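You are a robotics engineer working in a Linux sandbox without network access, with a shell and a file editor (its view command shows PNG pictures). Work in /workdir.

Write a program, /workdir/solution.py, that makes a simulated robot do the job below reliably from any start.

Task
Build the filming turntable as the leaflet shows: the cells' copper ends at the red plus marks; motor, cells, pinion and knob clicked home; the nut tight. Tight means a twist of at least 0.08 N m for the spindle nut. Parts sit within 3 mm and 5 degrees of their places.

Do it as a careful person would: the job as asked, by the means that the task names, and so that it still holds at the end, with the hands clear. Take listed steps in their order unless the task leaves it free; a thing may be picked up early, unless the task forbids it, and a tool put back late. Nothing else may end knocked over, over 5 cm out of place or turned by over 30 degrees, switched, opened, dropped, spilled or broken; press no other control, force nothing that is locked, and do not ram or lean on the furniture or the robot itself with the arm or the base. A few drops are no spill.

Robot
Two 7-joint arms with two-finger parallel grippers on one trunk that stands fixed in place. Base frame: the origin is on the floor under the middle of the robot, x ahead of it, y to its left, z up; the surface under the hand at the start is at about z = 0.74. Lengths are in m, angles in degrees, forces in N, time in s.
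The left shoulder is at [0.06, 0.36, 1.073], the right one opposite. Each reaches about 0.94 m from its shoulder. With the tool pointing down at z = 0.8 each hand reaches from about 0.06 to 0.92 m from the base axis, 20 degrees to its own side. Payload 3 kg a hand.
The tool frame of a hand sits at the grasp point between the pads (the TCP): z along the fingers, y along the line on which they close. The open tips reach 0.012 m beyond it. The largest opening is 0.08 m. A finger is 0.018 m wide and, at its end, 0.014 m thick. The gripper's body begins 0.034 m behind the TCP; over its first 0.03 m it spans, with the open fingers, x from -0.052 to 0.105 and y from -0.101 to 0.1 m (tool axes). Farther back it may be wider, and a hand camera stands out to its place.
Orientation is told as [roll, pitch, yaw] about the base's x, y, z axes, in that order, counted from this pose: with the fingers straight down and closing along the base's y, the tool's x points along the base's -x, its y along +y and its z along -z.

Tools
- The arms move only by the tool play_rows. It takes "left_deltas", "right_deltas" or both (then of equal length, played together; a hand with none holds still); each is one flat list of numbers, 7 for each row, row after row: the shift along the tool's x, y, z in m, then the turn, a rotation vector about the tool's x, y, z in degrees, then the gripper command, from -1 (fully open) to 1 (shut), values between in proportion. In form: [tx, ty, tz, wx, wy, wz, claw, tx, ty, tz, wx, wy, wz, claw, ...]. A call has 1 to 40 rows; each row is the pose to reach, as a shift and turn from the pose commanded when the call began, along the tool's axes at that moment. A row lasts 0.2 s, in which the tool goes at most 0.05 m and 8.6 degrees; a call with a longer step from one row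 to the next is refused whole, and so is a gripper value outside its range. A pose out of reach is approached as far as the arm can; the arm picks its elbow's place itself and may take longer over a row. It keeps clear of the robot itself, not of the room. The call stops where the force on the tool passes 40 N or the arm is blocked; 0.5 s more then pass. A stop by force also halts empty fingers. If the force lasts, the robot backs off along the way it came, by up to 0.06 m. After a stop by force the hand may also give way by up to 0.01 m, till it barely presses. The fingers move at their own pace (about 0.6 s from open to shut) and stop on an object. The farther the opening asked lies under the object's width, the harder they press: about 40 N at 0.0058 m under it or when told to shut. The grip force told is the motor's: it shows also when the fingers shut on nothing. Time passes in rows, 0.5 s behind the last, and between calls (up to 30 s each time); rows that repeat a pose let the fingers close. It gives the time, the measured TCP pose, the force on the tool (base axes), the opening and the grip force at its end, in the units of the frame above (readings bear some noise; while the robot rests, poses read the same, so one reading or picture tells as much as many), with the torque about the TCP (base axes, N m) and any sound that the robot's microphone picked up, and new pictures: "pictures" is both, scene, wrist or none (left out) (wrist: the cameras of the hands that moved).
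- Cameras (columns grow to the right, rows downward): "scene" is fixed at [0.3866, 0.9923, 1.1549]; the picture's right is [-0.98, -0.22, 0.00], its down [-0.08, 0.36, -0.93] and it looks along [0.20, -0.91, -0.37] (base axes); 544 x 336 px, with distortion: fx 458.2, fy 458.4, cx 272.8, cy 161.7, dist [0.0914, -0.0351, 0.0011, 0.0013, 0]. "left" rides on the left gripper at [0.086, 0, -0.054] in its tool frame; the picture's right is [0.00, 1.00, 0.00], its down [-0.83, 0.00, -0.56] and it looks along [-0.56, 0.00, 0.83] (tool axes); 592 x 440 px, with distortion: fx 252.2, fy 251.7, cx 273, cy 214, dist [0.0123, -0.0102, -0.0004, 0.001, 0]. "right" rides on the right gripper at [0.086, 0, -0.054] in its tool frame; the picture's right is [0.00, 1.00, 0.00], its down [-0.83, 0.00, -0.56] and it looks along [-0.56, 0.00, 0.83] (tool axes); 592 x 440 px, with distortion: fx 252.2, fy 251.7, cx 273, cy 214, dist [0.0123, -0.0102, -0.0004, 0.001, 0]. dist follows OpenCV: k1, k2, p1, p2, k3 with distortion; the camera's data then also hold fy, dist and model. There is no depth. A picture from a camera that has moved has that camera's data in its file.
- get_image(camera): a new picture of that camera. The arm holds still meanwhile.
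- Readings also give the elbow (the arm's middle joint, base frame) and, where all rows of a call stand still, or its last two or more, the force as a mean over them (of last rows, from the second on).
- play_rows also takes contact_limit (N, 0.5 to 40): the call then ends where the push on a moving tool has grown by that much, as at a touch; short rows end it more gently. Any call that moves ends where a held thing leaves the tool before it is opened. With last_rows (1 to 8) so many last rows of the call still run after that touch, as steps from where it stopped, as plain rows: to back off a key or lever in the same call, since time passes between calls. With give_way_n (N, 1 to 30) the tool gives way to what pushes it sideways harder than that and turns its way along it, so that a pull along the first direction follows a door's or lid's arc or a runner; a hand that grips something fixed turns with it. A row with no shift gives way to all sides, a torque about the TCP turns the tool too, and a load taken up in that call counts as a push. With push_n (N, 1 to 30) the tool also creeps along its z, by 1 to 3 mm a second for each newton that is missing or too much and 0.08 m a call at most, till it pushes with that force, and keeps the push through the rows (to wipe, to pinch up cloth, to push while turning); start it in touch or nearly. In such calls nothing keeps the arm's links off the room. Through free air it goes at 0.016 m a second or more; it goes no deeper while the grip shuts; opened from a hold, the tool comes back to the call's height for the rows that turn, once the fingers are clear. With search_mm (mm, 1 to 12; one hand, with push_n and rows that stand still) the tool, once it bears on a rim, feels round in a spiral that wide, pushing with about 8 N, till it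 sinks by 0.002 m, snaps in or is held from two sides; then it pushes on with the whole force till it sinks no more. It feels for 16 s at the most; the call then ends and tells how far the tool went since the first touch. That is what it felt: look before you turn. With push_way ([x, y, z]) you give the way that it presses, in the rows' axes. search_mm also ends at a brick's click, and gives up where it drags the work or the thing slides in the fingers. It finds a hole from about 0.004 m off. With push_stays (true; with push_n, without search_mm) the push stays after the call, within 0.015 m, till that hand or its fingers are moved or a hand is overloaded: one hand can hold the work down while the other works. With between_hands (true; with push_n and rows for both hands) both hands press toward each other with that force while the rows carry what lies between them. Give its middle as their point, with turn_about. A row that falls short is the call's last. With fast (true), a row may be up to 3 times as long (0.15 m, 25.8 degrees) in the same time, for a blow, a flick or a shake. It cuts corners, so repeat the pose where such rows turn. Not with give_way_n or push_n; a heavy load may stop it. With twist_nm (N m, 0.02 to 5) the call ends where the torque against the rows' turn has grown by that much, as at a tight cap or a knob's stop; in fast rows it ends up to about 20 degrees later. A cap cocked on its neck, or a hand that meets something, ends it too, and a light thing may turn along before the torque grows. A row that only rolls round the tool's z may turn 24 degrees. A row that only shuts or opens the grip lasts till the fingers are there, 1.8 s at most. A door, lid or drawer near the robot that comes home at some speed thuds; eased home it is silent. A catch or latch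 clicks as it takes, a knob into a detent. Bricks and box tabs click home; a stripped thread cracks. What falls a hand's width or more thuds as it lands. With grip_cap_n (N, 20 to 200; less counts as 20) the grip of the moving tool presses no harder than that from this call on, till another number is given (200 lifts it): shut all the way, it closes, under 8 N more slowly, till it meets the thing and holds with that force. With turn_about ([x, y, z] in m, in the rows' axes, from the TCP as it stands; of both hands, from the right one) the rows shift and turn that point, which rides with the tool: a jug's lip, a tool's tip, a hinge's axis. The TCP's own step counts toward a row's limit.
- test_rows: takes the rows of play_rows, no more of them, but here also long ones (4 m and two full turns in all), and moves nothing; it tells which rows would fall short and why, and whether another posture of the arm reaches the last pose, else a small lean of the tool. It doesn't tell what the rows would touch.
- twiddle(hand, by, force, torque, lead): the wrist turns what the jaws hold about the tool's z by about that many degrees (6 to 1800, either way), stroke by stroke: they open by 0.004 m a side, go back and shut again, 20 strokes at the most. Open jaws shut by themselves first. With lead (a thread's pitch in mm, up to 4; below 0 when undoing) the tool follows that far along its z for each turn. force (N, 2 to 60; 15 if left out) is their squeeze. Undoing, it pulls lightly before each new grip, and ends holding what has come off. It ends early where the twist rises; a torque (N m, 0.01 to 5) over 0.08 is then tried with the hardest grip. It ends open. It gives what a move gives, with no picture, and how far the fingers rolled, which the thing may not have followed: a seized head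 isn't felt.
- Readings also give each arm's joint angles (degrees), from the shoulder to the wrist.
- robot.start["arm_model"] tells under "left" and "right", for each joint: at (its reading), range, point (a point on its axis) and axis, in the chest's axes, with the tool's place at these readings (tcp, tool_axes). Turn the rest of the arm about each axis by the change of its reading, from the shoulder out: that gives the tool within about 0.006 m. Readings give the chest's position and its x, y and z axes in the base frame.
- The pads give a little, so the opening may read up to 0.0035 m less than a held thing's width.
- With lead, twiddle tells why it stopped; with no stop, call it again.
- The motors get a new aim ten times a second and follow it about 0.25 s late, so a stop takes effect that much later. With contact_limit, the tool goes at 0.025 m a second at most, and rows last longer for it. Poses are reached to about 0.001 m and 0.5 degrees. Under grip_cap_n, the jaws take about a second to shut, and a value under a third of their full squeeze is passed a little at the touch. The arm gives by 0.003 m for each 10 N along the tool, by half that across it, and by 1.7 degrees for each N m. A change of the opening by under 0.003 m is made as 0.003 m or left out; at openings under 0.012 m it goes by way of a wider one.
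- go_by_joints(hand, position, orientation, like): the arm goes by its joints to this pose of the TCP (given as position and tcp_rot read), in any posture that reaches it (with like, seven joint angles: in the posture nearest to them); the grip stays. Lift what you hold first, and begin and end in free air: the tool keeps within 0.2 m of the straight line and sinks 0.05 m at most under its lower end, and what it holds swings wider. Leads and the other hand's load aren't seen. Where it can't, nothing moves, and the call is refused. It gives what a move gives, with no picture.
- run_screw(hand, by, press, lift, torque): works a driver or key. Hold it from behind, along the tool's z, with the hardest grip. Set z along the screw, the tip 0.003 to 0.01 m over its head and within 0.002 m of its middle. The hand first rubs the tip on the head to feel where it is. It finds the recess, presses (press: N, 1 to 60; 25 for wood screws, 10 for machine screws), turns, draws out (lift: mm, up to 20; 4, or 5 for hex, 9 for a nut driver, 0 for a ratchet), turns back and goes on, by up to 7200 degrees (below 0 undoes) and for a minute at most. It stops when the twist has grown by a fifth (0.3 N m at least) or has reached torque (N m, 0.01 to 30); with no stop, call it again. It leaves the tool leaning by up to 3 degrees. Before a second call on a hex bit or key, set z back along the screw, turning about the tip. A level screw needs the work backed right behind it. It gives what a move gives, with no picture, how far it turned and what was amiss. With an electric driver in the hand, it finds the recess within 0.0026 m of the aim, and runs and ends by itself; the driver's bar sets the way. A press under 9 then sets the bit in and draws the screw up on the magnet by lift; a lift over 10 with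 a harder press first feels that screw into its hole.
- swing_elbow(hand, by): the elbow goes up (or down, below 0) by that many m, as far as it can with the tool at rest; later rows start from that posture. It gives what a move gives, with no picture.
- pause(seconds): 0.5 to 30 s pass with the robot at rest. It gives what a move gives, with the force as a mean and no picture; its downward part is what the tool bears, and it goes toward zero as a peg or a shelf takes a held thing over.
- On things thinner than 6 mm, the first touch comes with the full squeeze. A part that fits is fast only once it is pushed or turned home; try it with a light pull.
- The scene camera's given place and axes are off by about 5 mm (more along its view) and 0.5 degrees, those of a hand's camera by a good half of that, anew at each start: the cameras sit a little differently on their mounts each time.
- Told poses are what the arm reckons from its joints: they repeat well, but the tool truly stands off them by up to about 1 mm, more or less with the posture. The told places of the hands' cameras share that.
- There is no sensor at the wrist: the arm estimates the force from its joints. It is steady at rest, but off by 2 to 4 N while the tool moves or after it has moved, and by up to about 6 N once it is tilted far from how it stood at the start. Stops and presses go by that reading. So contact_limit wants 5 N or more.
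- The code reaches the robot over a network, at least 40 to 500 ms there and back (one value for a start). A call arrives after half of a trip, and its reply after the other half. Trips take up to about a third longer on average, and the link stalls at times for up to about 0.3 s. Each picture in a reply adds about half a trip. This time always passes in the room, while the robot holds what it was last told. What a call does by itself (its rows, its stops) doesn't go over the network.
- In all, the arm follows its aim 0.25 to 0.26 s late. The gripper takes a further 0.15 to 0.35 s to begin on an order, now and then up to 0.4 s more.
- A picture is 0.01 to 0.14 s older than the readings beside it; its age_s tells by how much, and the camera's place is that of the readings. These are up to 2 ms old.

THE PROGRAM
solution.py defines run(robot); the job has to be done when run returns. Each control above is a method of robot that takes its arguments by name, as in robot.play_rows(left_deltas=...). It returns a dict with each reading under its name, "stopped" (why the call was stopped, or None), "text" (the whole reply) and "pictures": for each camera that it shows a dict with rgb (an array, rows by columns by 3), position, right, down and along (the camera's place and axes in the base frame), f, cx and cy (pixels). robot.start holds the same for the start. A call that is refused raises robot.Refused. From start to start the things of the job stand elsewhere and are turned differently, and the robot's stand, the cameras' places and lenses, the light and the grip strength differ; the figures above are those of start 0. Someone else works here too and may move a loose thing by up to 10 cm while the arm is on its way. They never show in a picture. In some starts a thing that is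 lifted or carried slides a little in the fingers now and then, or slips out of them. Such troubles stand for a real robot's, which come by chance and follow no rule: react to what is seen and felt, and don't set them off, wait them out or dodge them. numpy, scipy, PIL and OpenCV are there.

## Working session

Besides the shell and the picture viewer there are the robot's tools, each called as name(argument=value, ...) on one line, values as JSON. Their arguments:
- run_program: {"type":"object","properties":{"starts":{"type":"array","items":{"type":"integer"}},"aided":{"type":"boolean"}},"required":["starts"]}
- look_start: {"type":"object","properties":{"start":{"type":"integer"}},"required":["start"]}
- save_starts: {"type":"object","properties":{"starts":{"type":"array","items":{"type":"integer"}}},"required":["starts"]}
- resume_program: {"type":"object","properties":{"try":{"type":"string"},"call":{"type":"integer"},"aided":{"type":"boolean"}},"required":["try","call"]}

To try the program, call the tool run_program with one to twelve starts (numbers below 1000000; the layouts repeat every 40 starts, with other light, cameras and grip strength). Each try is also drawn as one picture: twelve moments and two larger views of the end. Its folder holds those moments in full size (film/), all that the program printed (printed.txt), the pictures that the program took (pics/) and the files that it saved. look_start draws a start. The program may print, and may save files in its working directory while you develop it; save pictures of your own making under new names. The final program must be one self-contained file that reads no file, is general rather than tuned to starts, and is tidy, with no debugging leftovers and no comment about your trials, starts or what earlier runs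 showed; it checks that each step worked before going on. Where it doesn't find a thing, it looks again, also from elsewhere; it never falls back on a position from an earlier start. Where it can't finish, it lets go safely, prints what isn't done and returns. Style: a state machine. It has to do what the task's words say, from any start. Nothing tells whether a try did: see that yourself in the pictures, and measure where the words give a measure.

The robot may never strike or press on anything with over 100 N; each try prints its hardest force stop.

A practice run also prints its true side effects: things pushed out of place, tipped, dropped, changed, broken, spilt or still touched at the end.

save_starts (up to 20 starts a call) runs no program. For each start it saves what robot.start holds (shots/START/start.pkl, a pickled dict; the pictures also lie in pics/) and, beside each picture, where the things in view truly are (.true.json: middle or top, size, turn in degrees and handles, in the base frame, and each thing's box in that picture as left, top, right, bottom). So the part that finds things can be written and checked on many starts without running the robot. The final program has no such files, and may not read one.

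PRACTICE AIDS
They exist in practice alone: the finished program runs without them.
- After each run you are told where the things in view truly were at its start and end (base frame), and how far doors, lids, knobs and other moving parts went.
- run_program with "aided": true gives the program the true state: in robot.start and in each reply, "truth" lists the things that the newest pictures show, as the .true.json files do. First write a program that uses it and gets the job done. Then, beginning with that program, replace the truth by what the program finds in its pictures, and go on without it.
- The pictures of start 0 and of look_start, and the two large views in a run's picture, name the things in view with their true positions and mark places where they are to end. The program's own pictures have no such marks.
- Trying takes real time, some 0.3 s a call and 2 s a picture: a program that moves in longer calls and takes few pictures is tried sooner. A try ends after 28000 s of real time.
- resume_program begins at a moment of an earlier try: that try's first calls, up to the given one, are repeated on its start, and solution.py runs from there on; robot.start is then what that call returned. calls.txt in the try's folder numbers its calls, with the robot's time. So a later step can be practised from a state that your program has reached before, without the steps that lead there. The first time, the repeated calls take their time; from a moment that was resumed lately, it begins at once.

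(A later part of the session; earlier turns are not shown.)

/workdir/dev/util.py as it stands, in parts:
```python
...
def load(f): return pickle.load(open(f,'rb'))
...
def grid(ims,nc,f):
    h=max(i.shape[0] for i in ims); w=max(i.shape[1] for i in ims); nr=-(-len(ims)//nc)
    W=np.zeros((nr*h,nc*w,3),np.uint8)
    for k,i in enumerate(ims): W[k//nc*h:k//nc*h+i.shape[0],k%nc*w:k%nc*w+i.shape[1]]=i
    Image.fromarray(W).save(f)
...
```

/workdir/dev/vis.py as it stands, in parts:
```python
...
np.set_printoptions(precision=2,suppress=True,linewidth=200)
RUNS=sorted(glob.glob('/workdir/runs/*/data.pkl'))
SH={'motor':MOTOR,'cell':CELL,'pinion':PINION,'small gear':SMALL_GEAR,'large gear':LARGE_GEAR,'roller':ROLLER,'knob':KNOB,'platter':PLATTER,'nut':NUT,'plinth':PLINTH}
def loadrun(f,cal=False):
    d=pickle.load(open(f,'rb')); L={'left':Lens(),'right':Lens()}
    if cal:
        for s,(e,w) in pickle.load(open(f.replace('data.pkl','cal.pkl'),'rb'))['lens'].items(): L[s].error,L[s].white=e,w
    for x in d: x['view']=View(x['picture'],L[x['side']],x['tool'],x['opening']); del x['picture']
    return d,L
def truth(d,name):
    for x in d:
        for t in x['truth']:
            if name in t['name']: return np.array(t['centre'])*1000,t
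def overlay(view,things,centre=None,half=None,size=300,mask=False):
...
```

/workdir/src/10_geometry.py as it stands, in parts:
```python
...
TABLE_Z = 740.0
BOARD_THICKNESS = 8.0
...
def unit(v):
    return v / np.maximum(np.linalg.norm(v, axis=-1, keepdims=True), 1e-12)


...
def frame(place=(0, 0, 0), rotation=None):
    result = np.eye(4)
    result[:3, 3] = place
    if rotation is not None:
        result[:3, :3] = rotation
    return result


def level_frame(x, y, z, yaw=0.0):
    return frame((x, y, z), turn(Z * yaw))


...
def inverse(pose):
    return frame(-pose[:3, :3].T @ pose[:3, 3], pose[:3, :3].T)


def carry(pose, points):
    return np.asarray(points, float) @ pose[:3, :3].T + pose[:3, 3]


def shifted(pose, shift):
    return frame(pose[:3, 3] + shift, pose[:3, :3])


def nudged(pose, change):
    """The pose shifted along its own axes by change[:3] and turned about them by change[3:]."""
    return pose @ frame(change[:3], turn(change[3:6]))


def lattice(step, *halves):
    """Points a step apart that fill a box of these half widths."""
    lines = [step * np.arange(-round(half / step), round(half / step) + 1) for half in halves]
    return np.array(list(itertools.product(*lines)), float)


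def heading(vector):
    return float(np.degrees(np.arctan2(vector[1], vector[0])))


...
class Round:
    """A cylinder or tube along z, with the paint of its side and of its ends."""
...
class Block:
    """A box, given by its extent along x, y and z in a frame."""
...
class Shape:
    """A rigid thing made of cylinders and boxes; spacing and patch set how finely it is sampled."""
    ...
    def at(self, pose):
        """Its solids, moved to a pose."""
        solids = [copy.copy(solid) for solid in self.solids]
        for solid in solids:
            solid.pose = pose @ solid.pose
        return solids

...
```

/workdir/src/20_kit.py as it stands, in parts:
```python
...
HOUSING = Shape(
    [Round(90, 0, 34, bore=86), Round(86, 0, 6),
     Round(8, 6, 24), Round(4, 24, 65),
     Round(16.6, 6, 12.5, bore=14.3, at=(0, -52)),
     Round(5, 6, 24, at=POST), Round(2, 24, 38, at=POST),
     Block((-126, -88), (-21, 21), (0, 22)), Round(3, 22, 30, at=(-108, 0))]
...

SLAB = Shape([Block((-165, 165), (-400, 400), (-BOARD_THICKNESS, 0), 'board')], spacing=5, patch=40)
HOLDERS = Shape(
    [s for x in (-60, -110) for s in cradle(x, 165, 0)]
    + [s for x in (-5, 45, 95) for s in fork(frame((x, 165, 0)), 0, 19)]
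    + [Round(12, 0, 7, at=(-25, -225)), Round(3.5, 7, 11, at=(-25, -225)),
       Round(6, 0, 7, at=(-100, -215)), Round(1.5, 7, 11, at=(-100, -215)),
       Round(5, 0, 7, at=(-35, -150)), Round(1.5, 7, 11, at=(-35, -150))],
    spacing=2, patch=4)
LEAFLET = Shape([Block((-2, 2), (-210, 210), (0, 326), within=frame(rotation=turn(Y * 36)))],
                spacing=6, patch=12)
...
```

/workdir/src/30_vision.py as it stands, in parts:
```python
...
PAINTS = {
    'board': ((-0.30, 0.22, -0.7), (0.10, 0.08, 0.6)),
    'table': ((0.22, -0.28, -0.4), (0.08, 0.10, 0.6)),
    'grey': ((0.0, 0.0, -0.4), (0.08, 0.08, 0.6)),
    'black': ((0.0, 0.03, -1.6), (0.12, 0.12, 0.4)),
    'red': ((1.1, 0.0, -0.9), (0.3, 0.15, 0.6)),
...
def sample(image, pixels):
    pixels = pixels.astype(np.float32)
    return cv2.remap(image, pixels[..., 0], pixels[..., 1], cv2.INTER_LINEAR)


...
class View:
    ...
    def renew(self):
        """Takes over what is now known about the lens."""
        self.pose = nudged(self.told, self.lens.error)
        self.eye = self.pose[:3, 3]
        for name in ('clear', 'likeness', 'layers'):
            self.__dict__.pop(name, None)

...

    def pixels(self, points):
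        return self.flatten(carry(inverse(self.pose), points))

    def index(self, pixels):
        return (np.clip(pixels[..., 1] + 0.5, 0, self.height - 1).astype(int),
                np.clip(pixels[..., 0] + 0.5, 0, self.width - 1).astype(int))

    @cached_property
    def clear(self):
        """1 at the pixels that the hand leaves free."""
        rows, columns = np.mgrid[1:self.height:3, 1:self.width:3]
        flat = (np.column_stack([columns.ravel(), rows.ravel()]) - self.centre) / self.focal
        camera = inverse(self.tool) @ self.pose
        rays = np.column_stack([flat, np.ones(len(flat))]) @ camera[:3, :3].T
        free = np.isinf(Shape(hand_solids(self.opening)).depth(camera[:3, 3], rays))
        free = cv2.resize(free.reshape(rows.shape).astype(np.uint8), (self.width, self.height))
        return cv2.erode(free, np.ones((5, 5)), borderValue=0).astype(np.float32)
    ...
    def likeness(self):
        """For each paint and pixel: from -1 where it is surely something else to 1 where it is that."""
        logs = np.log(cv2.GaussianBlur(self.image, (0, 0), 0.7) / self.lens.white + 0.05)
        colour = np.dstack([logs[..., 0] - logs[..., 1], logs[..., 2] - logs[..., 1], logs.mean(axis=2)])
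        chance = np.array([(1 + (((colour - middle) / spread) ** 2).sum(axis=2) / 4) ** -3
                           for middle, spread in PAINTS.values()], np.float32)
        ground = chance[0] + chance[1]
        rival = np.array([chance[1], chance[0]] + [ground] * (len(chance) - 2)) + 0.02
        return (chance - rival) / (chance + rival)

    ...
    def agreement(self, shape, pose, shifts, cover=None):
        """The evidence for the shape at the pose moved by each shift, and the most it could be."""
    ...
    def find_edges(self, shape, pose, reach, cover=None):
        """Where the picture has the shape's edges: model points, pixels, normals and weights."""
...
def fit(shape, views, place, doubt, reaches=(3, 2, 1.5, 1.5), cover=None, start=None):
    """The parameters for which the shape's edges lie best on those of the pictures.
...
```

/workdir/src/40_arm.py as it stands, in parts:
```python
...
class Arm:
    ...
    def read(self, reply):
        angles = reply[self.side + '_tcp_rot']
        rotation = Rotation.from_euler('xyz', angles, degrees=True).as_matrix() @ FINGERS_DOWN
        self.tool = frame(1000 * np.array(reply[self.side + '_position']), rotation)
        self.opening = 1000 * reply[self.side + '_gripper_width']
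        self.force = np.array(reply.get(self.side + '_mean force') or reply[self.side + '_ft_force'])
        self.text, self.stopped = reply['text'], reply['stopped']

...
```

```bash
cd /workdir; python3 - <<'E'
s=open('src/30_vision.py').read()
s=s.replace("'board': ((-0.30, 0.22, -0.7), (0.10, 0.08, 0.6)),","'board': ((-0.28, 0.20, -0.55), (0.08, 0.06, 0.6)),").replace("'table': ((0.22, -0.28, -0.4), (0.08, 0.10, 0.6)),","'table': ((0.19, -0.23, -0.4), (0.06, 0.06, 0.6)),")
s=s.replace('''    @cached_property
    def likeness(self):''','''    def colours(self):
        logs = np.log(cv2.GaussianBlur(self.image, (0, 0), 0.7) / self.lens.white + 0.05)
        return np.dstack([logs[..., 0] - logs[..., 1], logs[..., 2] - logs[..., 1], logs.mean(axis=2)])

    @cached_property
    def likeness(self):''').replace('''        logs = np.log(cv2.GaussianBlur(self.image, (0, 0), 0.7) / self.lens.white + 0.05)
        colour = np.dstack([logs[..., 0] - logs[..., 1], logs[..., 2] - logs[..., 1], logs.mean(axis=2)])
        chance = np.array([(1 + (((colour - middle) / spread) ** 2).sum(axis=2) / 4) ** -3
                           for middle, spread in PAINTS.values()], np.float32)
''','''        colour = self.colours().transpose(2, 0, 1).astype(np.float32)
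        chance = np.array([(1 + sum(((c - m) / s) ** 2 for c, m, s in zip(colour, *paint)) / 4) ** -3
                           for paint in PAINTS.values()])
''')
open('src/30_vision.py','w').write(s)
E
cat > src/35_find.py <<'E'
# ---------------------------------------------------------------------------------------------
# Finding things in pictures
# ---------------------------------------------------------------------------------------------

BOARD_Z = TABLE_Z + BOARD_THICKNESS
CELL_SIZE = 2.0
PLAN = np.stack(np.meshgrid(np.arange(240, 1020, CELL_SIZE), np.arange(-700, 720, CELL_SIZE),
                            indexing='ij'), axis=-1)


def balance_white(views):
    """Sets the white of the views' lens so that board and table have their known colours."""
    for _ in range(3):
        colours = np.vstack([view.colours()[view.clear > 0][::7] for view in views])
        known = np.array([PAINTS[name][0] for name in ('board', 'table')])
        casts = [np.median(colours[np.linalg.norm(colours[:, :2] - paint[:2], axis=1) < 0.2] - paint, axis=0)
                 for paint in known]
        red, blue, light = np.nan_to_num(np.mean(casts, axis=0))
        views[0].lens.white = views[0].lens.white * np.exp(np.array([red, 0, blue]) + light)
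    for view in views:
        view.renew()


def from_above(views, layer, z):
    """The mean of a layer of the views on a level plane, and where any of them sees it."""
    points = np.dstack([PLAN, np.full(PLAN.shape[:2], z)])
    total, weight = 0.0, 1e-9
    for view in views:
        pixels = view.pixels(points)
        share = sample(view.clear, pixels) * unit(view.eye - points)[..., 2] ** 4
        total, weight = total + share * sample(layer(view), pixels), weight + share
    return (total / weight).astype(np.float32), weight > 0.02


def disc_mean(plan, radius):
    offsets = np.arange(-int(radius / CELL_SIZE), int(radius / CELL_SIZE) + 1) * CELL_SIZE
    disc = (np.hypot(*np.meshgrid(offsets, offsets)) <= radius).astype(np.float32)
    return cv2.filter2D(plan, -1, disc / disc.sum())


def peaks(plan, count, apart, least):
    """The places of the highest peaks of a plan."""
    plan = plan.copy()
    for _ in range(count):
        cell = np.unravel_index(plan.argmax(), plan.shape)
        if plan[cell] < least:
            return
        yield PLAN[cell]
        plan[np.linalg.norm(PLAN - PLAN[cell], axis=2) < apart] = -np.inf


def match(shape, views, poses, shifts, cover=None):
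    """For each pose, the best of its shifts: (evidence, quality, pose), the best first."""
    found = []
    for pose in poses:
        evidence, most = map(sum, zip(*(view.agreement(shape, pose, shifts, cover) for view in views)))
        best = evidence.argmax()
        found.append((evidence[best], evidence[best] / max(most, 1), shifted(pose, shifts[best])))
    return sorted(found, key=lambda item: -item[0])


def best_views(views, point, count, radius=20.0):
    """Those of the views that show the surroundings of a point, the nearest and steepest first."""
    around = point + lattice(radius / 1.4, radius / 1.4, radius / 1.4, 0)
    worth = [view.clear[view.index(view.pixels(around))].mean() ** 3
             * unit(view.eye - point)[2] / np.linalg.norm(view.eye - point) for view in views]
    return [views[k] for k in np.argsort(worth)[::-1][:count] if worth[k] > 0.15 * max(worth)]


def spot_housing(views):
    """The housing's pose to within a few millimetres, or None."""
    grey, black = (list(PAINTS).index(name) for name in ('grey', 'black'))
    white, _ = from_above(views, lambda view: np.minimum(view.likeness[grey], view.colours()[..., 2] + 1)
                          .astype(np.float32), BOARD_Z + 25)
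    found = []
    for x, y in peaks(2 * disc_mean(white, 88) - 1.8 * disc_mean(white, 120), 3, 100, 0.2):
        near = best_views(views, np.array([x, y, BOARD_Z]), 1, 80)
        middle = match(RIM, near, [frame((x, y, BOARD_Z))], lattice(2, 24, 24, 8))[0][2]
        found += match(HOUSING, near, [middle @ level_frame(0, 0, 0, yaw) for yaw in range(0, 360, 3)],
                       lattice(1.5, 1.5, 1.5, 0))[:1]
    _, quality, pose = max(found, key=lambda item: item[0], default=(0, 0, None))
    return pose if quality > 0.2 else None


def calibrate(views, housing):
    """Finds how the views' camera sits on its mount; gives the housing's pose as it then shows."""
    lens = views[0].lens
    equations, offsets = [np.diag([0, 0, 1, 0.1, 0.1, 0.1])], [np.zeros(6)]
    housing = shifted(housing, Z * (BOARD_Z - housing[2, 3]))
    for view in views:
        seen = match(RIM, [view], [housing], lattice(2, 18, 18, 12))[0][2]
        equations.append(np.hstack([np.eye(3), -view.pose[:3, :3]]))
        offsets.append(seen[:3, 3] - housing[:3, 3])
    rough = np.linalg.lstsq(np.vstack(equations), np.concatenate(offsets), rcond=None)[0]
    housing, lens.error = shifted(housing, rough[:3] * (1, 1, 0)), lens.error + np.r_[rough[3:], 0, 0, 0]
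    for view in views:
        view.renew()
    housing = match(HOUSING, views, [housing @ level_frame(0, 0, 0, yaw) for yaw in range(-4, 5)],
                    lattice(1, 0, 0, 0))[0][2]

    def placed(values):
        return housing @ level_frame(*values[6:10])

    def apparent(values, view):
        wobble = values[10 + 3 * views.index(view):][:3]
        camera = shifted(nudged(view.told, lens.error + values[:6]), wobble)
        return view.pose @ inverse(camera) @ placed(values)

    values = fit(HOUSING, views, apparent, [5, 5, 5, 0.5, 0.5, 0.5, 9, 9, 0.5, 3] + [0.3] * 3 * len(views),
                 reaches=(4, 3, 2, 2, 1.5, 1.5))
    lens.error = lens.error + values[:6]
    for view in views:
        view.renew()
    calibrate.values = values
    return placed(values)


def spot_board(views, housing):
    """The board's pose. Its cradles and forks tell which end is which."""
    blue, _ = from_above(views, lambda view: view.likeness[0], BOARD_Z)
    solid = cv2.morphologyEx((blue > 0).astype(np.uint8), cv2.MORPH_OPEN, np.ones((7, 7)))
    near = np.linalg.norm(PLAN - housing[:2, 3], axis=2) < 650
    (x, y), (length, width), yaw = cv2.minAreaRect(PLAN[(solid > 0) & near].astype(np.float32))
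    yaw += 90 * (length > width)
    rough = match(BOARD, views, [level_frame(x, y, BOARD_Z, yaw + extra) for extra in (0, 180)],
                  lattice(2, 12, 12, 0))[0][2]
    values = fit(BOARD, views, lambda v, view: rough @ level_frame(v[0], v[1], 0, v[2]), [5, 5, 2],
                 reaches=(5, 3, 2))
    return rough @ level_frame(values[0], values[1], 0, values[2])


E
python3 - <<'E'
k=open('/workdir/src/20_kit.py').read()
k=k.replace("SLAB = Shape(","RIM = Shape([Round(90, 0, 34, bore=86), Round(86, 0, 6)], spacing=4, patch=15)\n\nSLAB = Shape(")
k=k.replace("LEAFLET = Shape(","BOARD = Shape(SLAB.solids + HOLDERS.solids, spacing=3, patch=40)\nLEAFLET = Shape(")
open('/workdir/src/20_kit.py','w').write(k)
E
cat > dev/cal.py <<'E'
exec(open('/workdir/dev/vis.py').read())
for f in RUNS:
    if len(sys.argv)>1 and not any(a in f for a in sys.argv[1:]): continue
    d,L=loadrun(f); Ht=truth(d,'housing')[0]*[1,1,0]+[18,0,748]; out={'lens':{},'housing':{}}
    t=time.time()
    for side in ('right','left'):
        sv=[x['view'] for x in d if x['side']==side and x['tag'] in ('survey',)]
        hv=[x['view'] for x in d if x['side']==side and x['tag']=='housing']
        balance_white(sv)
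        if side=='right': H=spot_housing(sv); print(f[-20:-9],'spot',H[:3,3]-Ht,heading(H[:3,0]))
        H=calibrate(hv,H)
        print('   ',side,H[:3,3]-Ht,'%.2f'%heading(H[:3,0]),L[side].error,L[side].white.round(),'wob %.2f'%np.std(calibrate.values[10:]))
        out['lens'][side]=(L[side].error,L[side].white); out['housing'][side]=H
    sv=[x['view'] for x in d if x['tag'] in ('survey','survey2')]
    for v in sv: v.renew()
    B=spot_board(sv,H); out['board']=B
    print('    board',B[:3,3]-Ht,'%.2f'%heading(B[:3,0]),'%.1f s'%(time.time()-t))
    pickle.dump(out,open(f.replace('data.pkl','cal.pkl'),'wb'))
E
python3 dev/cal.py
```

```text
/011_start0 spot [-3. -1. -2.] 0.0
    right [-0.54  0.46  0.1 ] 0.00 [ 0.29  3.58 -0.08  0.03  0.35  0.05] [234. 246. 254.] wob 0.06
    left [ 0.64 -0.84  0.01] -0.21 [ 1.25  2.34 -1.57  0.07 -0.16  0.16] [242. 240. 239.] wob 0.11
    board [30.65 -0.76  0.  ] -0.10 18.3 s
/011_start7 spot [-2.5  1.5  2. ] 0.0
    right [-0.4   0.56 -0.1 ] 0.04 [-1.57  0.87  1.11  0.19  0.04 -0.13] [175. 177. 180.] wob 0.08
    left [ 0.64 -0.66 -0.07] -0.21 [-1.44  3.54 -2.41  0.25 -0.33 -0.15] [204. 203. 205.] wob 0.11
    board [29.09 12.61  0.  ] 179.82 18.9 s
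018_start12 spot [-1.5  3.   0. ] 0.0
    right [0.57 0.35 0.09] 0.04 [-1.77  1.42  1.6  -0.09 -0.12 -0.18] [218. 220. 221.] wob 0.11
    left [-0.39 -1.15  0.56] -0.30 [ 0.04  1.72  1.95  0.02 -0.02  0.22] [268. 277. 283.] wob 0.39
    board [38.41 -4.33  0.  ] -0.06 18.1 s
018_start14 spot [-1.  1. -4.] 0.0
    right [ 0.3  -0.02  0.07] 0.05 [-1.8   0.69 -1.42 -0.    0.14  0.07] [203. 202. 187.] wob 0.09
    left [-1.14 -0.05 -0.1 ] -0.30 [ 0.37  4.25 -1.01  0.31 -0.15  0.18] [222. 225. 214.] wob 0.14
    board [37.96 -0.19  0.  ] -0.03 18.8 s
018_start31 spot [5. 1. 0.] 0.0
    right [-0.15  0.84  0.19] 0.01 [-0.87 -4.52 -0.69  0.2   0.17  0.04] [203. 208. 210.] wob 0.14
    left [-1.07 -0.67 -0.02] 0.04 [ 0.84  0.26  0.81 -0.22 -0.04  0.09] [217. 217. 219.] wob 0.14
    board [ 28.7  -13.18   0.  ] 0.13 19.2 s
018_start39 spot [-1.  1. -2.] 0.0
    right [-0.03  0.15  0.04] -0.07 [-1.28  1.32 -0.15 -0.01 -0.04  0.05] [193. 202. 208.] wob 0.08
    left [-0.82  0.68 -0.07] -0.27 [ 0.66  1.31  3.4   0.1  -0.17 -0.1 ] [223. 239. 251.] wob 0.11
    board [33.51 -8.06  0.  ] 179.93 19.1 s
```

```bash
cd /workdir; cat > tmp/a.py <<'E'
exec(open('dev/vis.py').read())
f=[r for r in RUNS if 'start14' in r][0]
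d,L=loadrun(f,True)
B=frame(truth(d,'kit board')[0]*[1,1,0]+[0,0,748]); print(B[:3,3])
sv=[x['view'] for x in d if x['tag']=='survey']; hv=[x['view'] for x in d if x['tag']=='housing']
cv_=[x['view'] for x in d if x['tag'][0]=='cell']
ims=[overlay(sv[4],[(BOARD,B)],carry(B,(30,290,0)),130,500),overlay(hv[4],[(BOARD,B)],carry(B,(0,190,0)),130,500),overlay(sv[1],[(BOARD,B)],carry(B,(-40,-200,0)),100,500),
overlay(hv[5],[(BOARD,B)],carry(B,(45,165,10)),70,500),overlay(cv_[0],[(BOARD,B)],carry(B,(-90,165,5)),60,500),overlay([x['view'] for x in d if x['tag'][0]=='pinion'][0],[(BOARD,B)],carry(B,(-50,-190,5)),70,500)]
grid(ims,3,'tmp/a.png')
for v in (sv[3],sv[4],sv[2]):
    pts=np.stack(np.meshgrid(np.arange(-60,160,.5),np.arange(220,380,.5),[6.0],indexing='ij'),-1)[:,:,0]
    w=sample(v.likeness[2],v.pixels(carry(B,pts)))>0
    n,lab,st,_=cv2.connectedComponentsWithStats(w.astype(np.uint8))
    for s in st[1:]:
        if s[4]>300: print('x',-60+s[1]/2,-60+(s[1]+s[3])/2,'y',220+s[0]/2,220+(s[0]+s[2])/2)
E
python3 tmp/a.py
```

```text
[655.  -5. 748.]
x -37.0 63.5 y 240.5 248.0
x -36.5 160.0 y 220.0 380.0
x -37.0 64.0 y 241.5 249.5
x -36.5 160.0 y 220.0 380.0
x -35.0 65.0 y 241.0 248.5
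x -35.0 160.0 y 220.0 380.0
```

View /workdir/tmp/a.png

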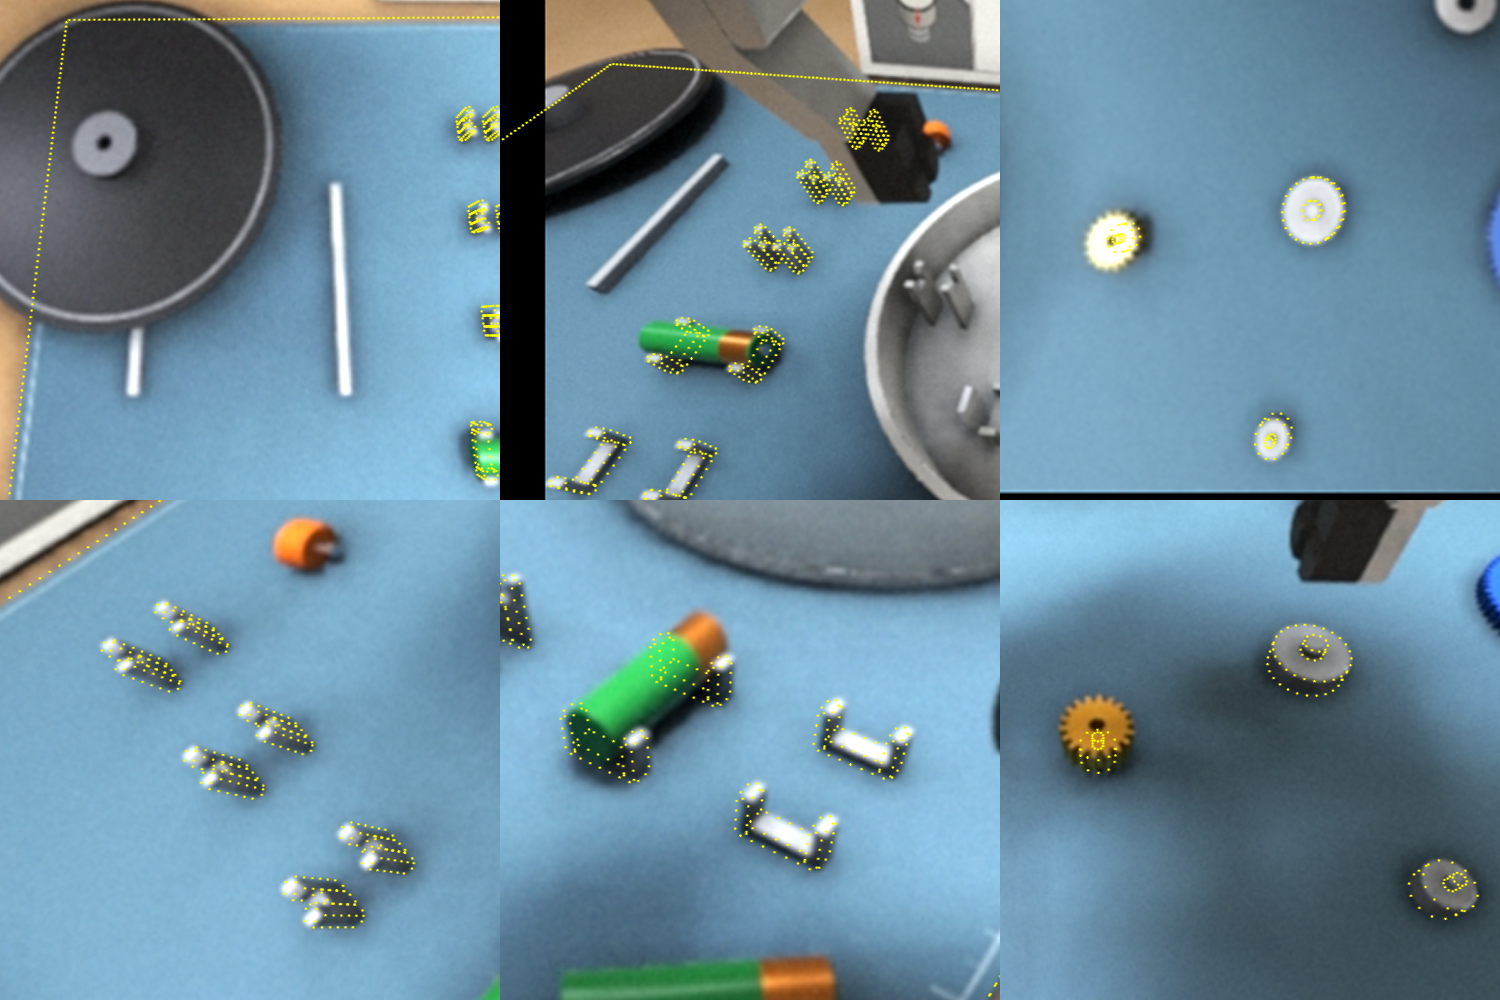

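```bash
cd /workdir; python3 - <<'E'
k=open('/workdir/src/20_kit.py').read()
k=k.replace("BOARD = Shape(SLAB.solids + HOLDERS.solids, spacing=3, patch=40)\n","")
k=k.replace("    + [Round(12, 0, 7, at=(-25, -225))","    + [Block((-35, 65), (y - 3, y + 3), (0, 7)) for y in (245, 345)]\n    + [Round(12, 0, 7, at=(-25, -225))")
open('/workdir/src/20_kit.py','w').write(k)
s=open('/workdir/src/35_find.py').read()
s=s.replace('''    rough = match(BOARD, views, [level_frame(x, y, BOARD_Z, yaw + extra) for extra in (0, 180)],
                  lattice(2, 12, 12, 0))[0][2]
    values = fit(BOARD, views, lambda v, view: rough @ level_frame(v[0], v[1], 0, v[2]), [5, 5, 2],
                 reaches=(5, 3, 2))''','''    rough = match(HOLDERS, views, [level_frame(x, y, BOARD_Z, yaw + extra) for extra in (-1, 0, 1, 179, 180, 181)],
                  lattice(2, 16, 16, 0))[0][2]
    values = fit(HOLDERS, views, lambda v, view: rough @ level_frame(v[0], v[1], 0, v[2]), [5, 5, 2])''')
open('/workdir/src/35_find.py','w').write(s)
E
python3 -m cProfile -s cumtime dev/cal.py start14 start7 | head -40 | cut -c1-150
cat > tmp/a.py <<'E'
exec(open('dev/vis.py').read())
groups={'rim':[0],'floor':[1],'sboss':[2],'spindle':[3],'ring':[4],'pboss':[5],'post':[6],'box':[7],'kshaft':[8],'cr+a':[9,10,11],'cr+b':[12,13,14],'cr-a':[15,16,17],'cr-b':[18,19,20],'c+-':[21],'c++':[22],'c--':[23],'c-+':[24],'f0':range(25,31),'f1':range(31,37),'f2':range(37,43),'p+':[43,44],'p-':[45,46]}
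rows={g:[] for g in groups}
for f in RUNS:
    d,L=loadrun(f,True); cal=pickle.load(open(f.replace('data.pkl','cal.pkl'),'rb'))
    for x in d:
        if x['tag']!='housing': continue
        v=x['view']; H=cal['housing'][x['side']]
        p=fit(HOUSING,[v],lambda q,_:nudged(H,q),[1,1,1,.2,.2,.3]); H=nudged(H,p)
        cover=Shape(HOUSING.at(H))
        for g,ids in groups.items():
            sh=Shape([HOUSING.solids[i] for i in ids],spacing=1.0)
            pts,px,n,w=v.find_edges(sh,H,1.5,cover)
            if not len(pts): continue
            r=lambda q:np.sum((v.pixels(carry(H,q))-px)*n,1)
            m=r(pts); c=np.mean([s.pose[:3,3] for s in sh.solids],0); out=unit((pts-c)*[1,1,0]); top=(pts[:,2]>c[2])[:,None]
            J=np.column_stack([(r(pts+.01*e)-m)/.01 for e in (X,Y,Z*top,Z*~top,out)])
            rows[g].append((J,m,w))
for g,R in rows.items():
    J,m,w=(np.concatenate(a) for a in zip(*R)); s=np.zeros(5)
    for _ in range(8):
        t=w/(1+((m+J@s)/.5)**2)**2; s=-np.linalg.solve(J.T@(t[:,None]*J)+np.eye(5),J.T@(t*m))
    print(g,'dx dy dtop dlow dr',s,'n',int(w.sum()),'med|r| %.2f'%np.median(np.abs(m+J@s)[w>.3]))
E
python3 dev/cal.py | grep board; python3 tmp/a.py
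```

```text
/011_start7 spot [-2.5  1.5  2. ] 0.0
    right [-0.4   0.56 -0.1 ] 0.04 [-1.57  0.87  1.11  0.19  0.04 -0.13] [175. 177. 180.] wob 0.08
    left [ 0.64 -0.66 -0.07] -0.21 [-1.44  3.54 -2.41  0.25 -0.33 -0.15] [204. 203. 205.] wob 0.11
    board [29.86 -0.66  0.  ] -0.13 19.0 s
018_start14 spot [-1.  1. -4.] 0.0
    right [ 0.3  -0.02  0.07] 0.05 [-1.8   0.69 -1.42 -0.    0.14  0.07] [203. 202. 187.] wob 0.09
    left [-1.14 -0.05 -0.1 ] -0.30 [ 0.37  4.25 -1.01  0.31 -0.15  0.18] [222. 225. 214.] wob 0.14
    board [29.81 -0.2   0.  ] 0.04 18.4 s
         2867240 function calls (2852024 primitive calls) in 38.218 seconds

   Ordered by: cumulative time

   ncalls  tottime  percall  cumtime  percall filename:lineno(function)
    389/1    0.014    0.000   38.225   38.225 {built-in method builtins.exec}
        1    0.002    0.002   38.225   38.225 cal.py:1(<module>)
       34    0.019    0.001   32.166    0.946 <string>:592(match)
     1760    0.012    0.000   32.123    0.018 <string>:596(<genexpr>)
      970    2.679    0.003   32.111    0.033 <string>:466(agreement)
     2153    1.340    0.001   23.416    0.011 <string>:252(depth)
     2092    0.101    0.000   21.956    0.010 <string>:258(hides)
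        2    0.003    0.002   20.074   10.037 <string>:610(spot_housing)
    78914    0.698    0.000   19.764    0.000 <string>:213(hit)
   199546   17.388    0.000   17.388    0.000 {method 'reduce' of 'numpy.ufunc' objects}
     1122    0.093    0.000   15.645    0.014 <string>:263(edges)
        4    0.001    0.000   11.622    2.906 <string>:625(calibrate)
    78914    0.031    0.000    7.787    0.000 {method 'max' of 'numpy.ndarray' objects}
    78914    0.028    0.000    7.780    0.000 {method 'min' of 'numpy.ndarray' objects}
    78914    0.019    0.000    7.756    0.000 _methods.py:41(_amax)
    78914    0.017    0.000    7.752    0.000 _methods.py:45(_amin)
      970    0.111    0.000    7.463    0.008 <string>:271(surface)
        2    0.004    0.002    4.956    2.478 <string>:658(spot_board)
  167/135    0.004    0.000    4.888    0.036 functools.py:1009(__get__)
    94938    3.689    0.000    3.698    0.000 <string>:116(slab)
     6650    3.415    0.001    3.415    0.001 <string>:418(flatten)
        6    0.084    0.014    2.912    0.485 <string>:510(fit)
       49    0.507    0.010    2.628    0.054 <string>:454(layers)
      152    0.131    0.001    2.423    0.016 <string>:484(find_edges)
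    16024    0.727    0.000    2.024    0.000 <string>:167(hit)
       61    0.034    0.001    1.768    0.029 <string>:429(clear)
        4    0.087    0.022    1.406    0.352 <string>:564(from_above)
    board [30.49 -0.74  0.  ] -0.12 19.5 s
    board [29.86 -0.66  0.  ] -0.13 19.5 s
    board [29.82 -0.83  0.  ] 0.03 18.4 s
    board [29.81 -0.2   0.  ] 0.04 19.7 s
    board [28.83 -0.93  0.  ] 0.12 18.7 s
    board [29.37 -0.37  0.  ] -0.09 18.0 s
rim dx dy dtop dlow dr [-0.01 -0.   -0.08  2.14  0.02] n 76286 med|r| 0.12
floor dx dy dtop dlow dr [-0.04 -0.    0.27 -0.31  0.05] n 16999 med|r| 0.14
sboss dx dy dtop dlow dr [-0.02 -0.04 -0.89  0.21 -0.18] n 4409 med|r| 0.24
spindle dx dy dtop dlow dr [ 0.04 -0.   -0.86  0.1  -0.19] n 4928 med|r| 0.25
ring dx dy dtop dlow dr [-0.02  0.04 -0.71  0.44  0.23] n 14682 med|r| 0.29
pboss dx dy dtop dlow dr [ 0.45 -0.41 -0.37  0.48 -0.17] n 3062 med|r| 0.31
post dx dy dtop dlow dr [ 0.17 -0.32 -1.67  0.38 -0.23] n 1774 med|r| 0.37
box dx dy dtop dlow dr [ 0.05  0.06 -0.71 -3.81  0.07] n 3377 med|r| 0.21
kshaft dx dy dtop dlow dr [-0.09 -0.05  0.1   0.55  0.01] n 1954 med|r| 0.21
cr+a dx dy dtop dlow dr [ 0.05  0.    0.37 -0.   -0.19] n 6079 med|r| 0.26
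cr+b dx dy dtop dlow dr [ 0.03  0.01  0.33  0.06 -0.2 ] n 6961 med|r| 0.30
cr-a dx dy dtop dlow dr [-0.06 -0.    0.48  0.08 -0.18] n 5862 med|r| 0.27
cr-b dx dy dtop dlow dr [-0.07 -0.02  0.4   0.08 -0.18] n 6887 med|r| 0.29
c+- dx dy dtop dlow dr [ 0.07 -0.19 -0.57  0.04  0.35] n 3075 med|r| 0.38
c++ dx dy dtop dlow dr [ 0.02  0.3   0.2  -0.05  0.19] n 2971 med|r| 0.35
c-- dx dy dtop dlow dr [-0.13 -0.26 -0.11  0.02  0.18] n 2851 med|r| 0.36
c-+ dx dy dtop dlow dr [-0.09  0.32  0.25 -0.14  0.12] n 3258 med|r| 0.34
f0 dx dy dtop dlow dr [ 0.04 -0.03  0.02  0.31 -0.11] n 14293 med|r| 0.34
f1 dx dy dtop dlow dr [-0.03 -0.04  0.08  0.12 -0.09] n 13627 med|r| 0.34
f2 dx dy dtop dlow dr [-0.    0.09  0.02  0.17 -0.13] n 14048 med|r| 0.29
p+ dx dy dtop dlow dr [ 0.03 -0.   -0.05  0.23  0.14] n 3750 med|r| 0.15
p- dx dy dtop dlow dr [-0.03 -0.06 -0.01  0.27  0.15] n 3591 med|r| 0.15
```

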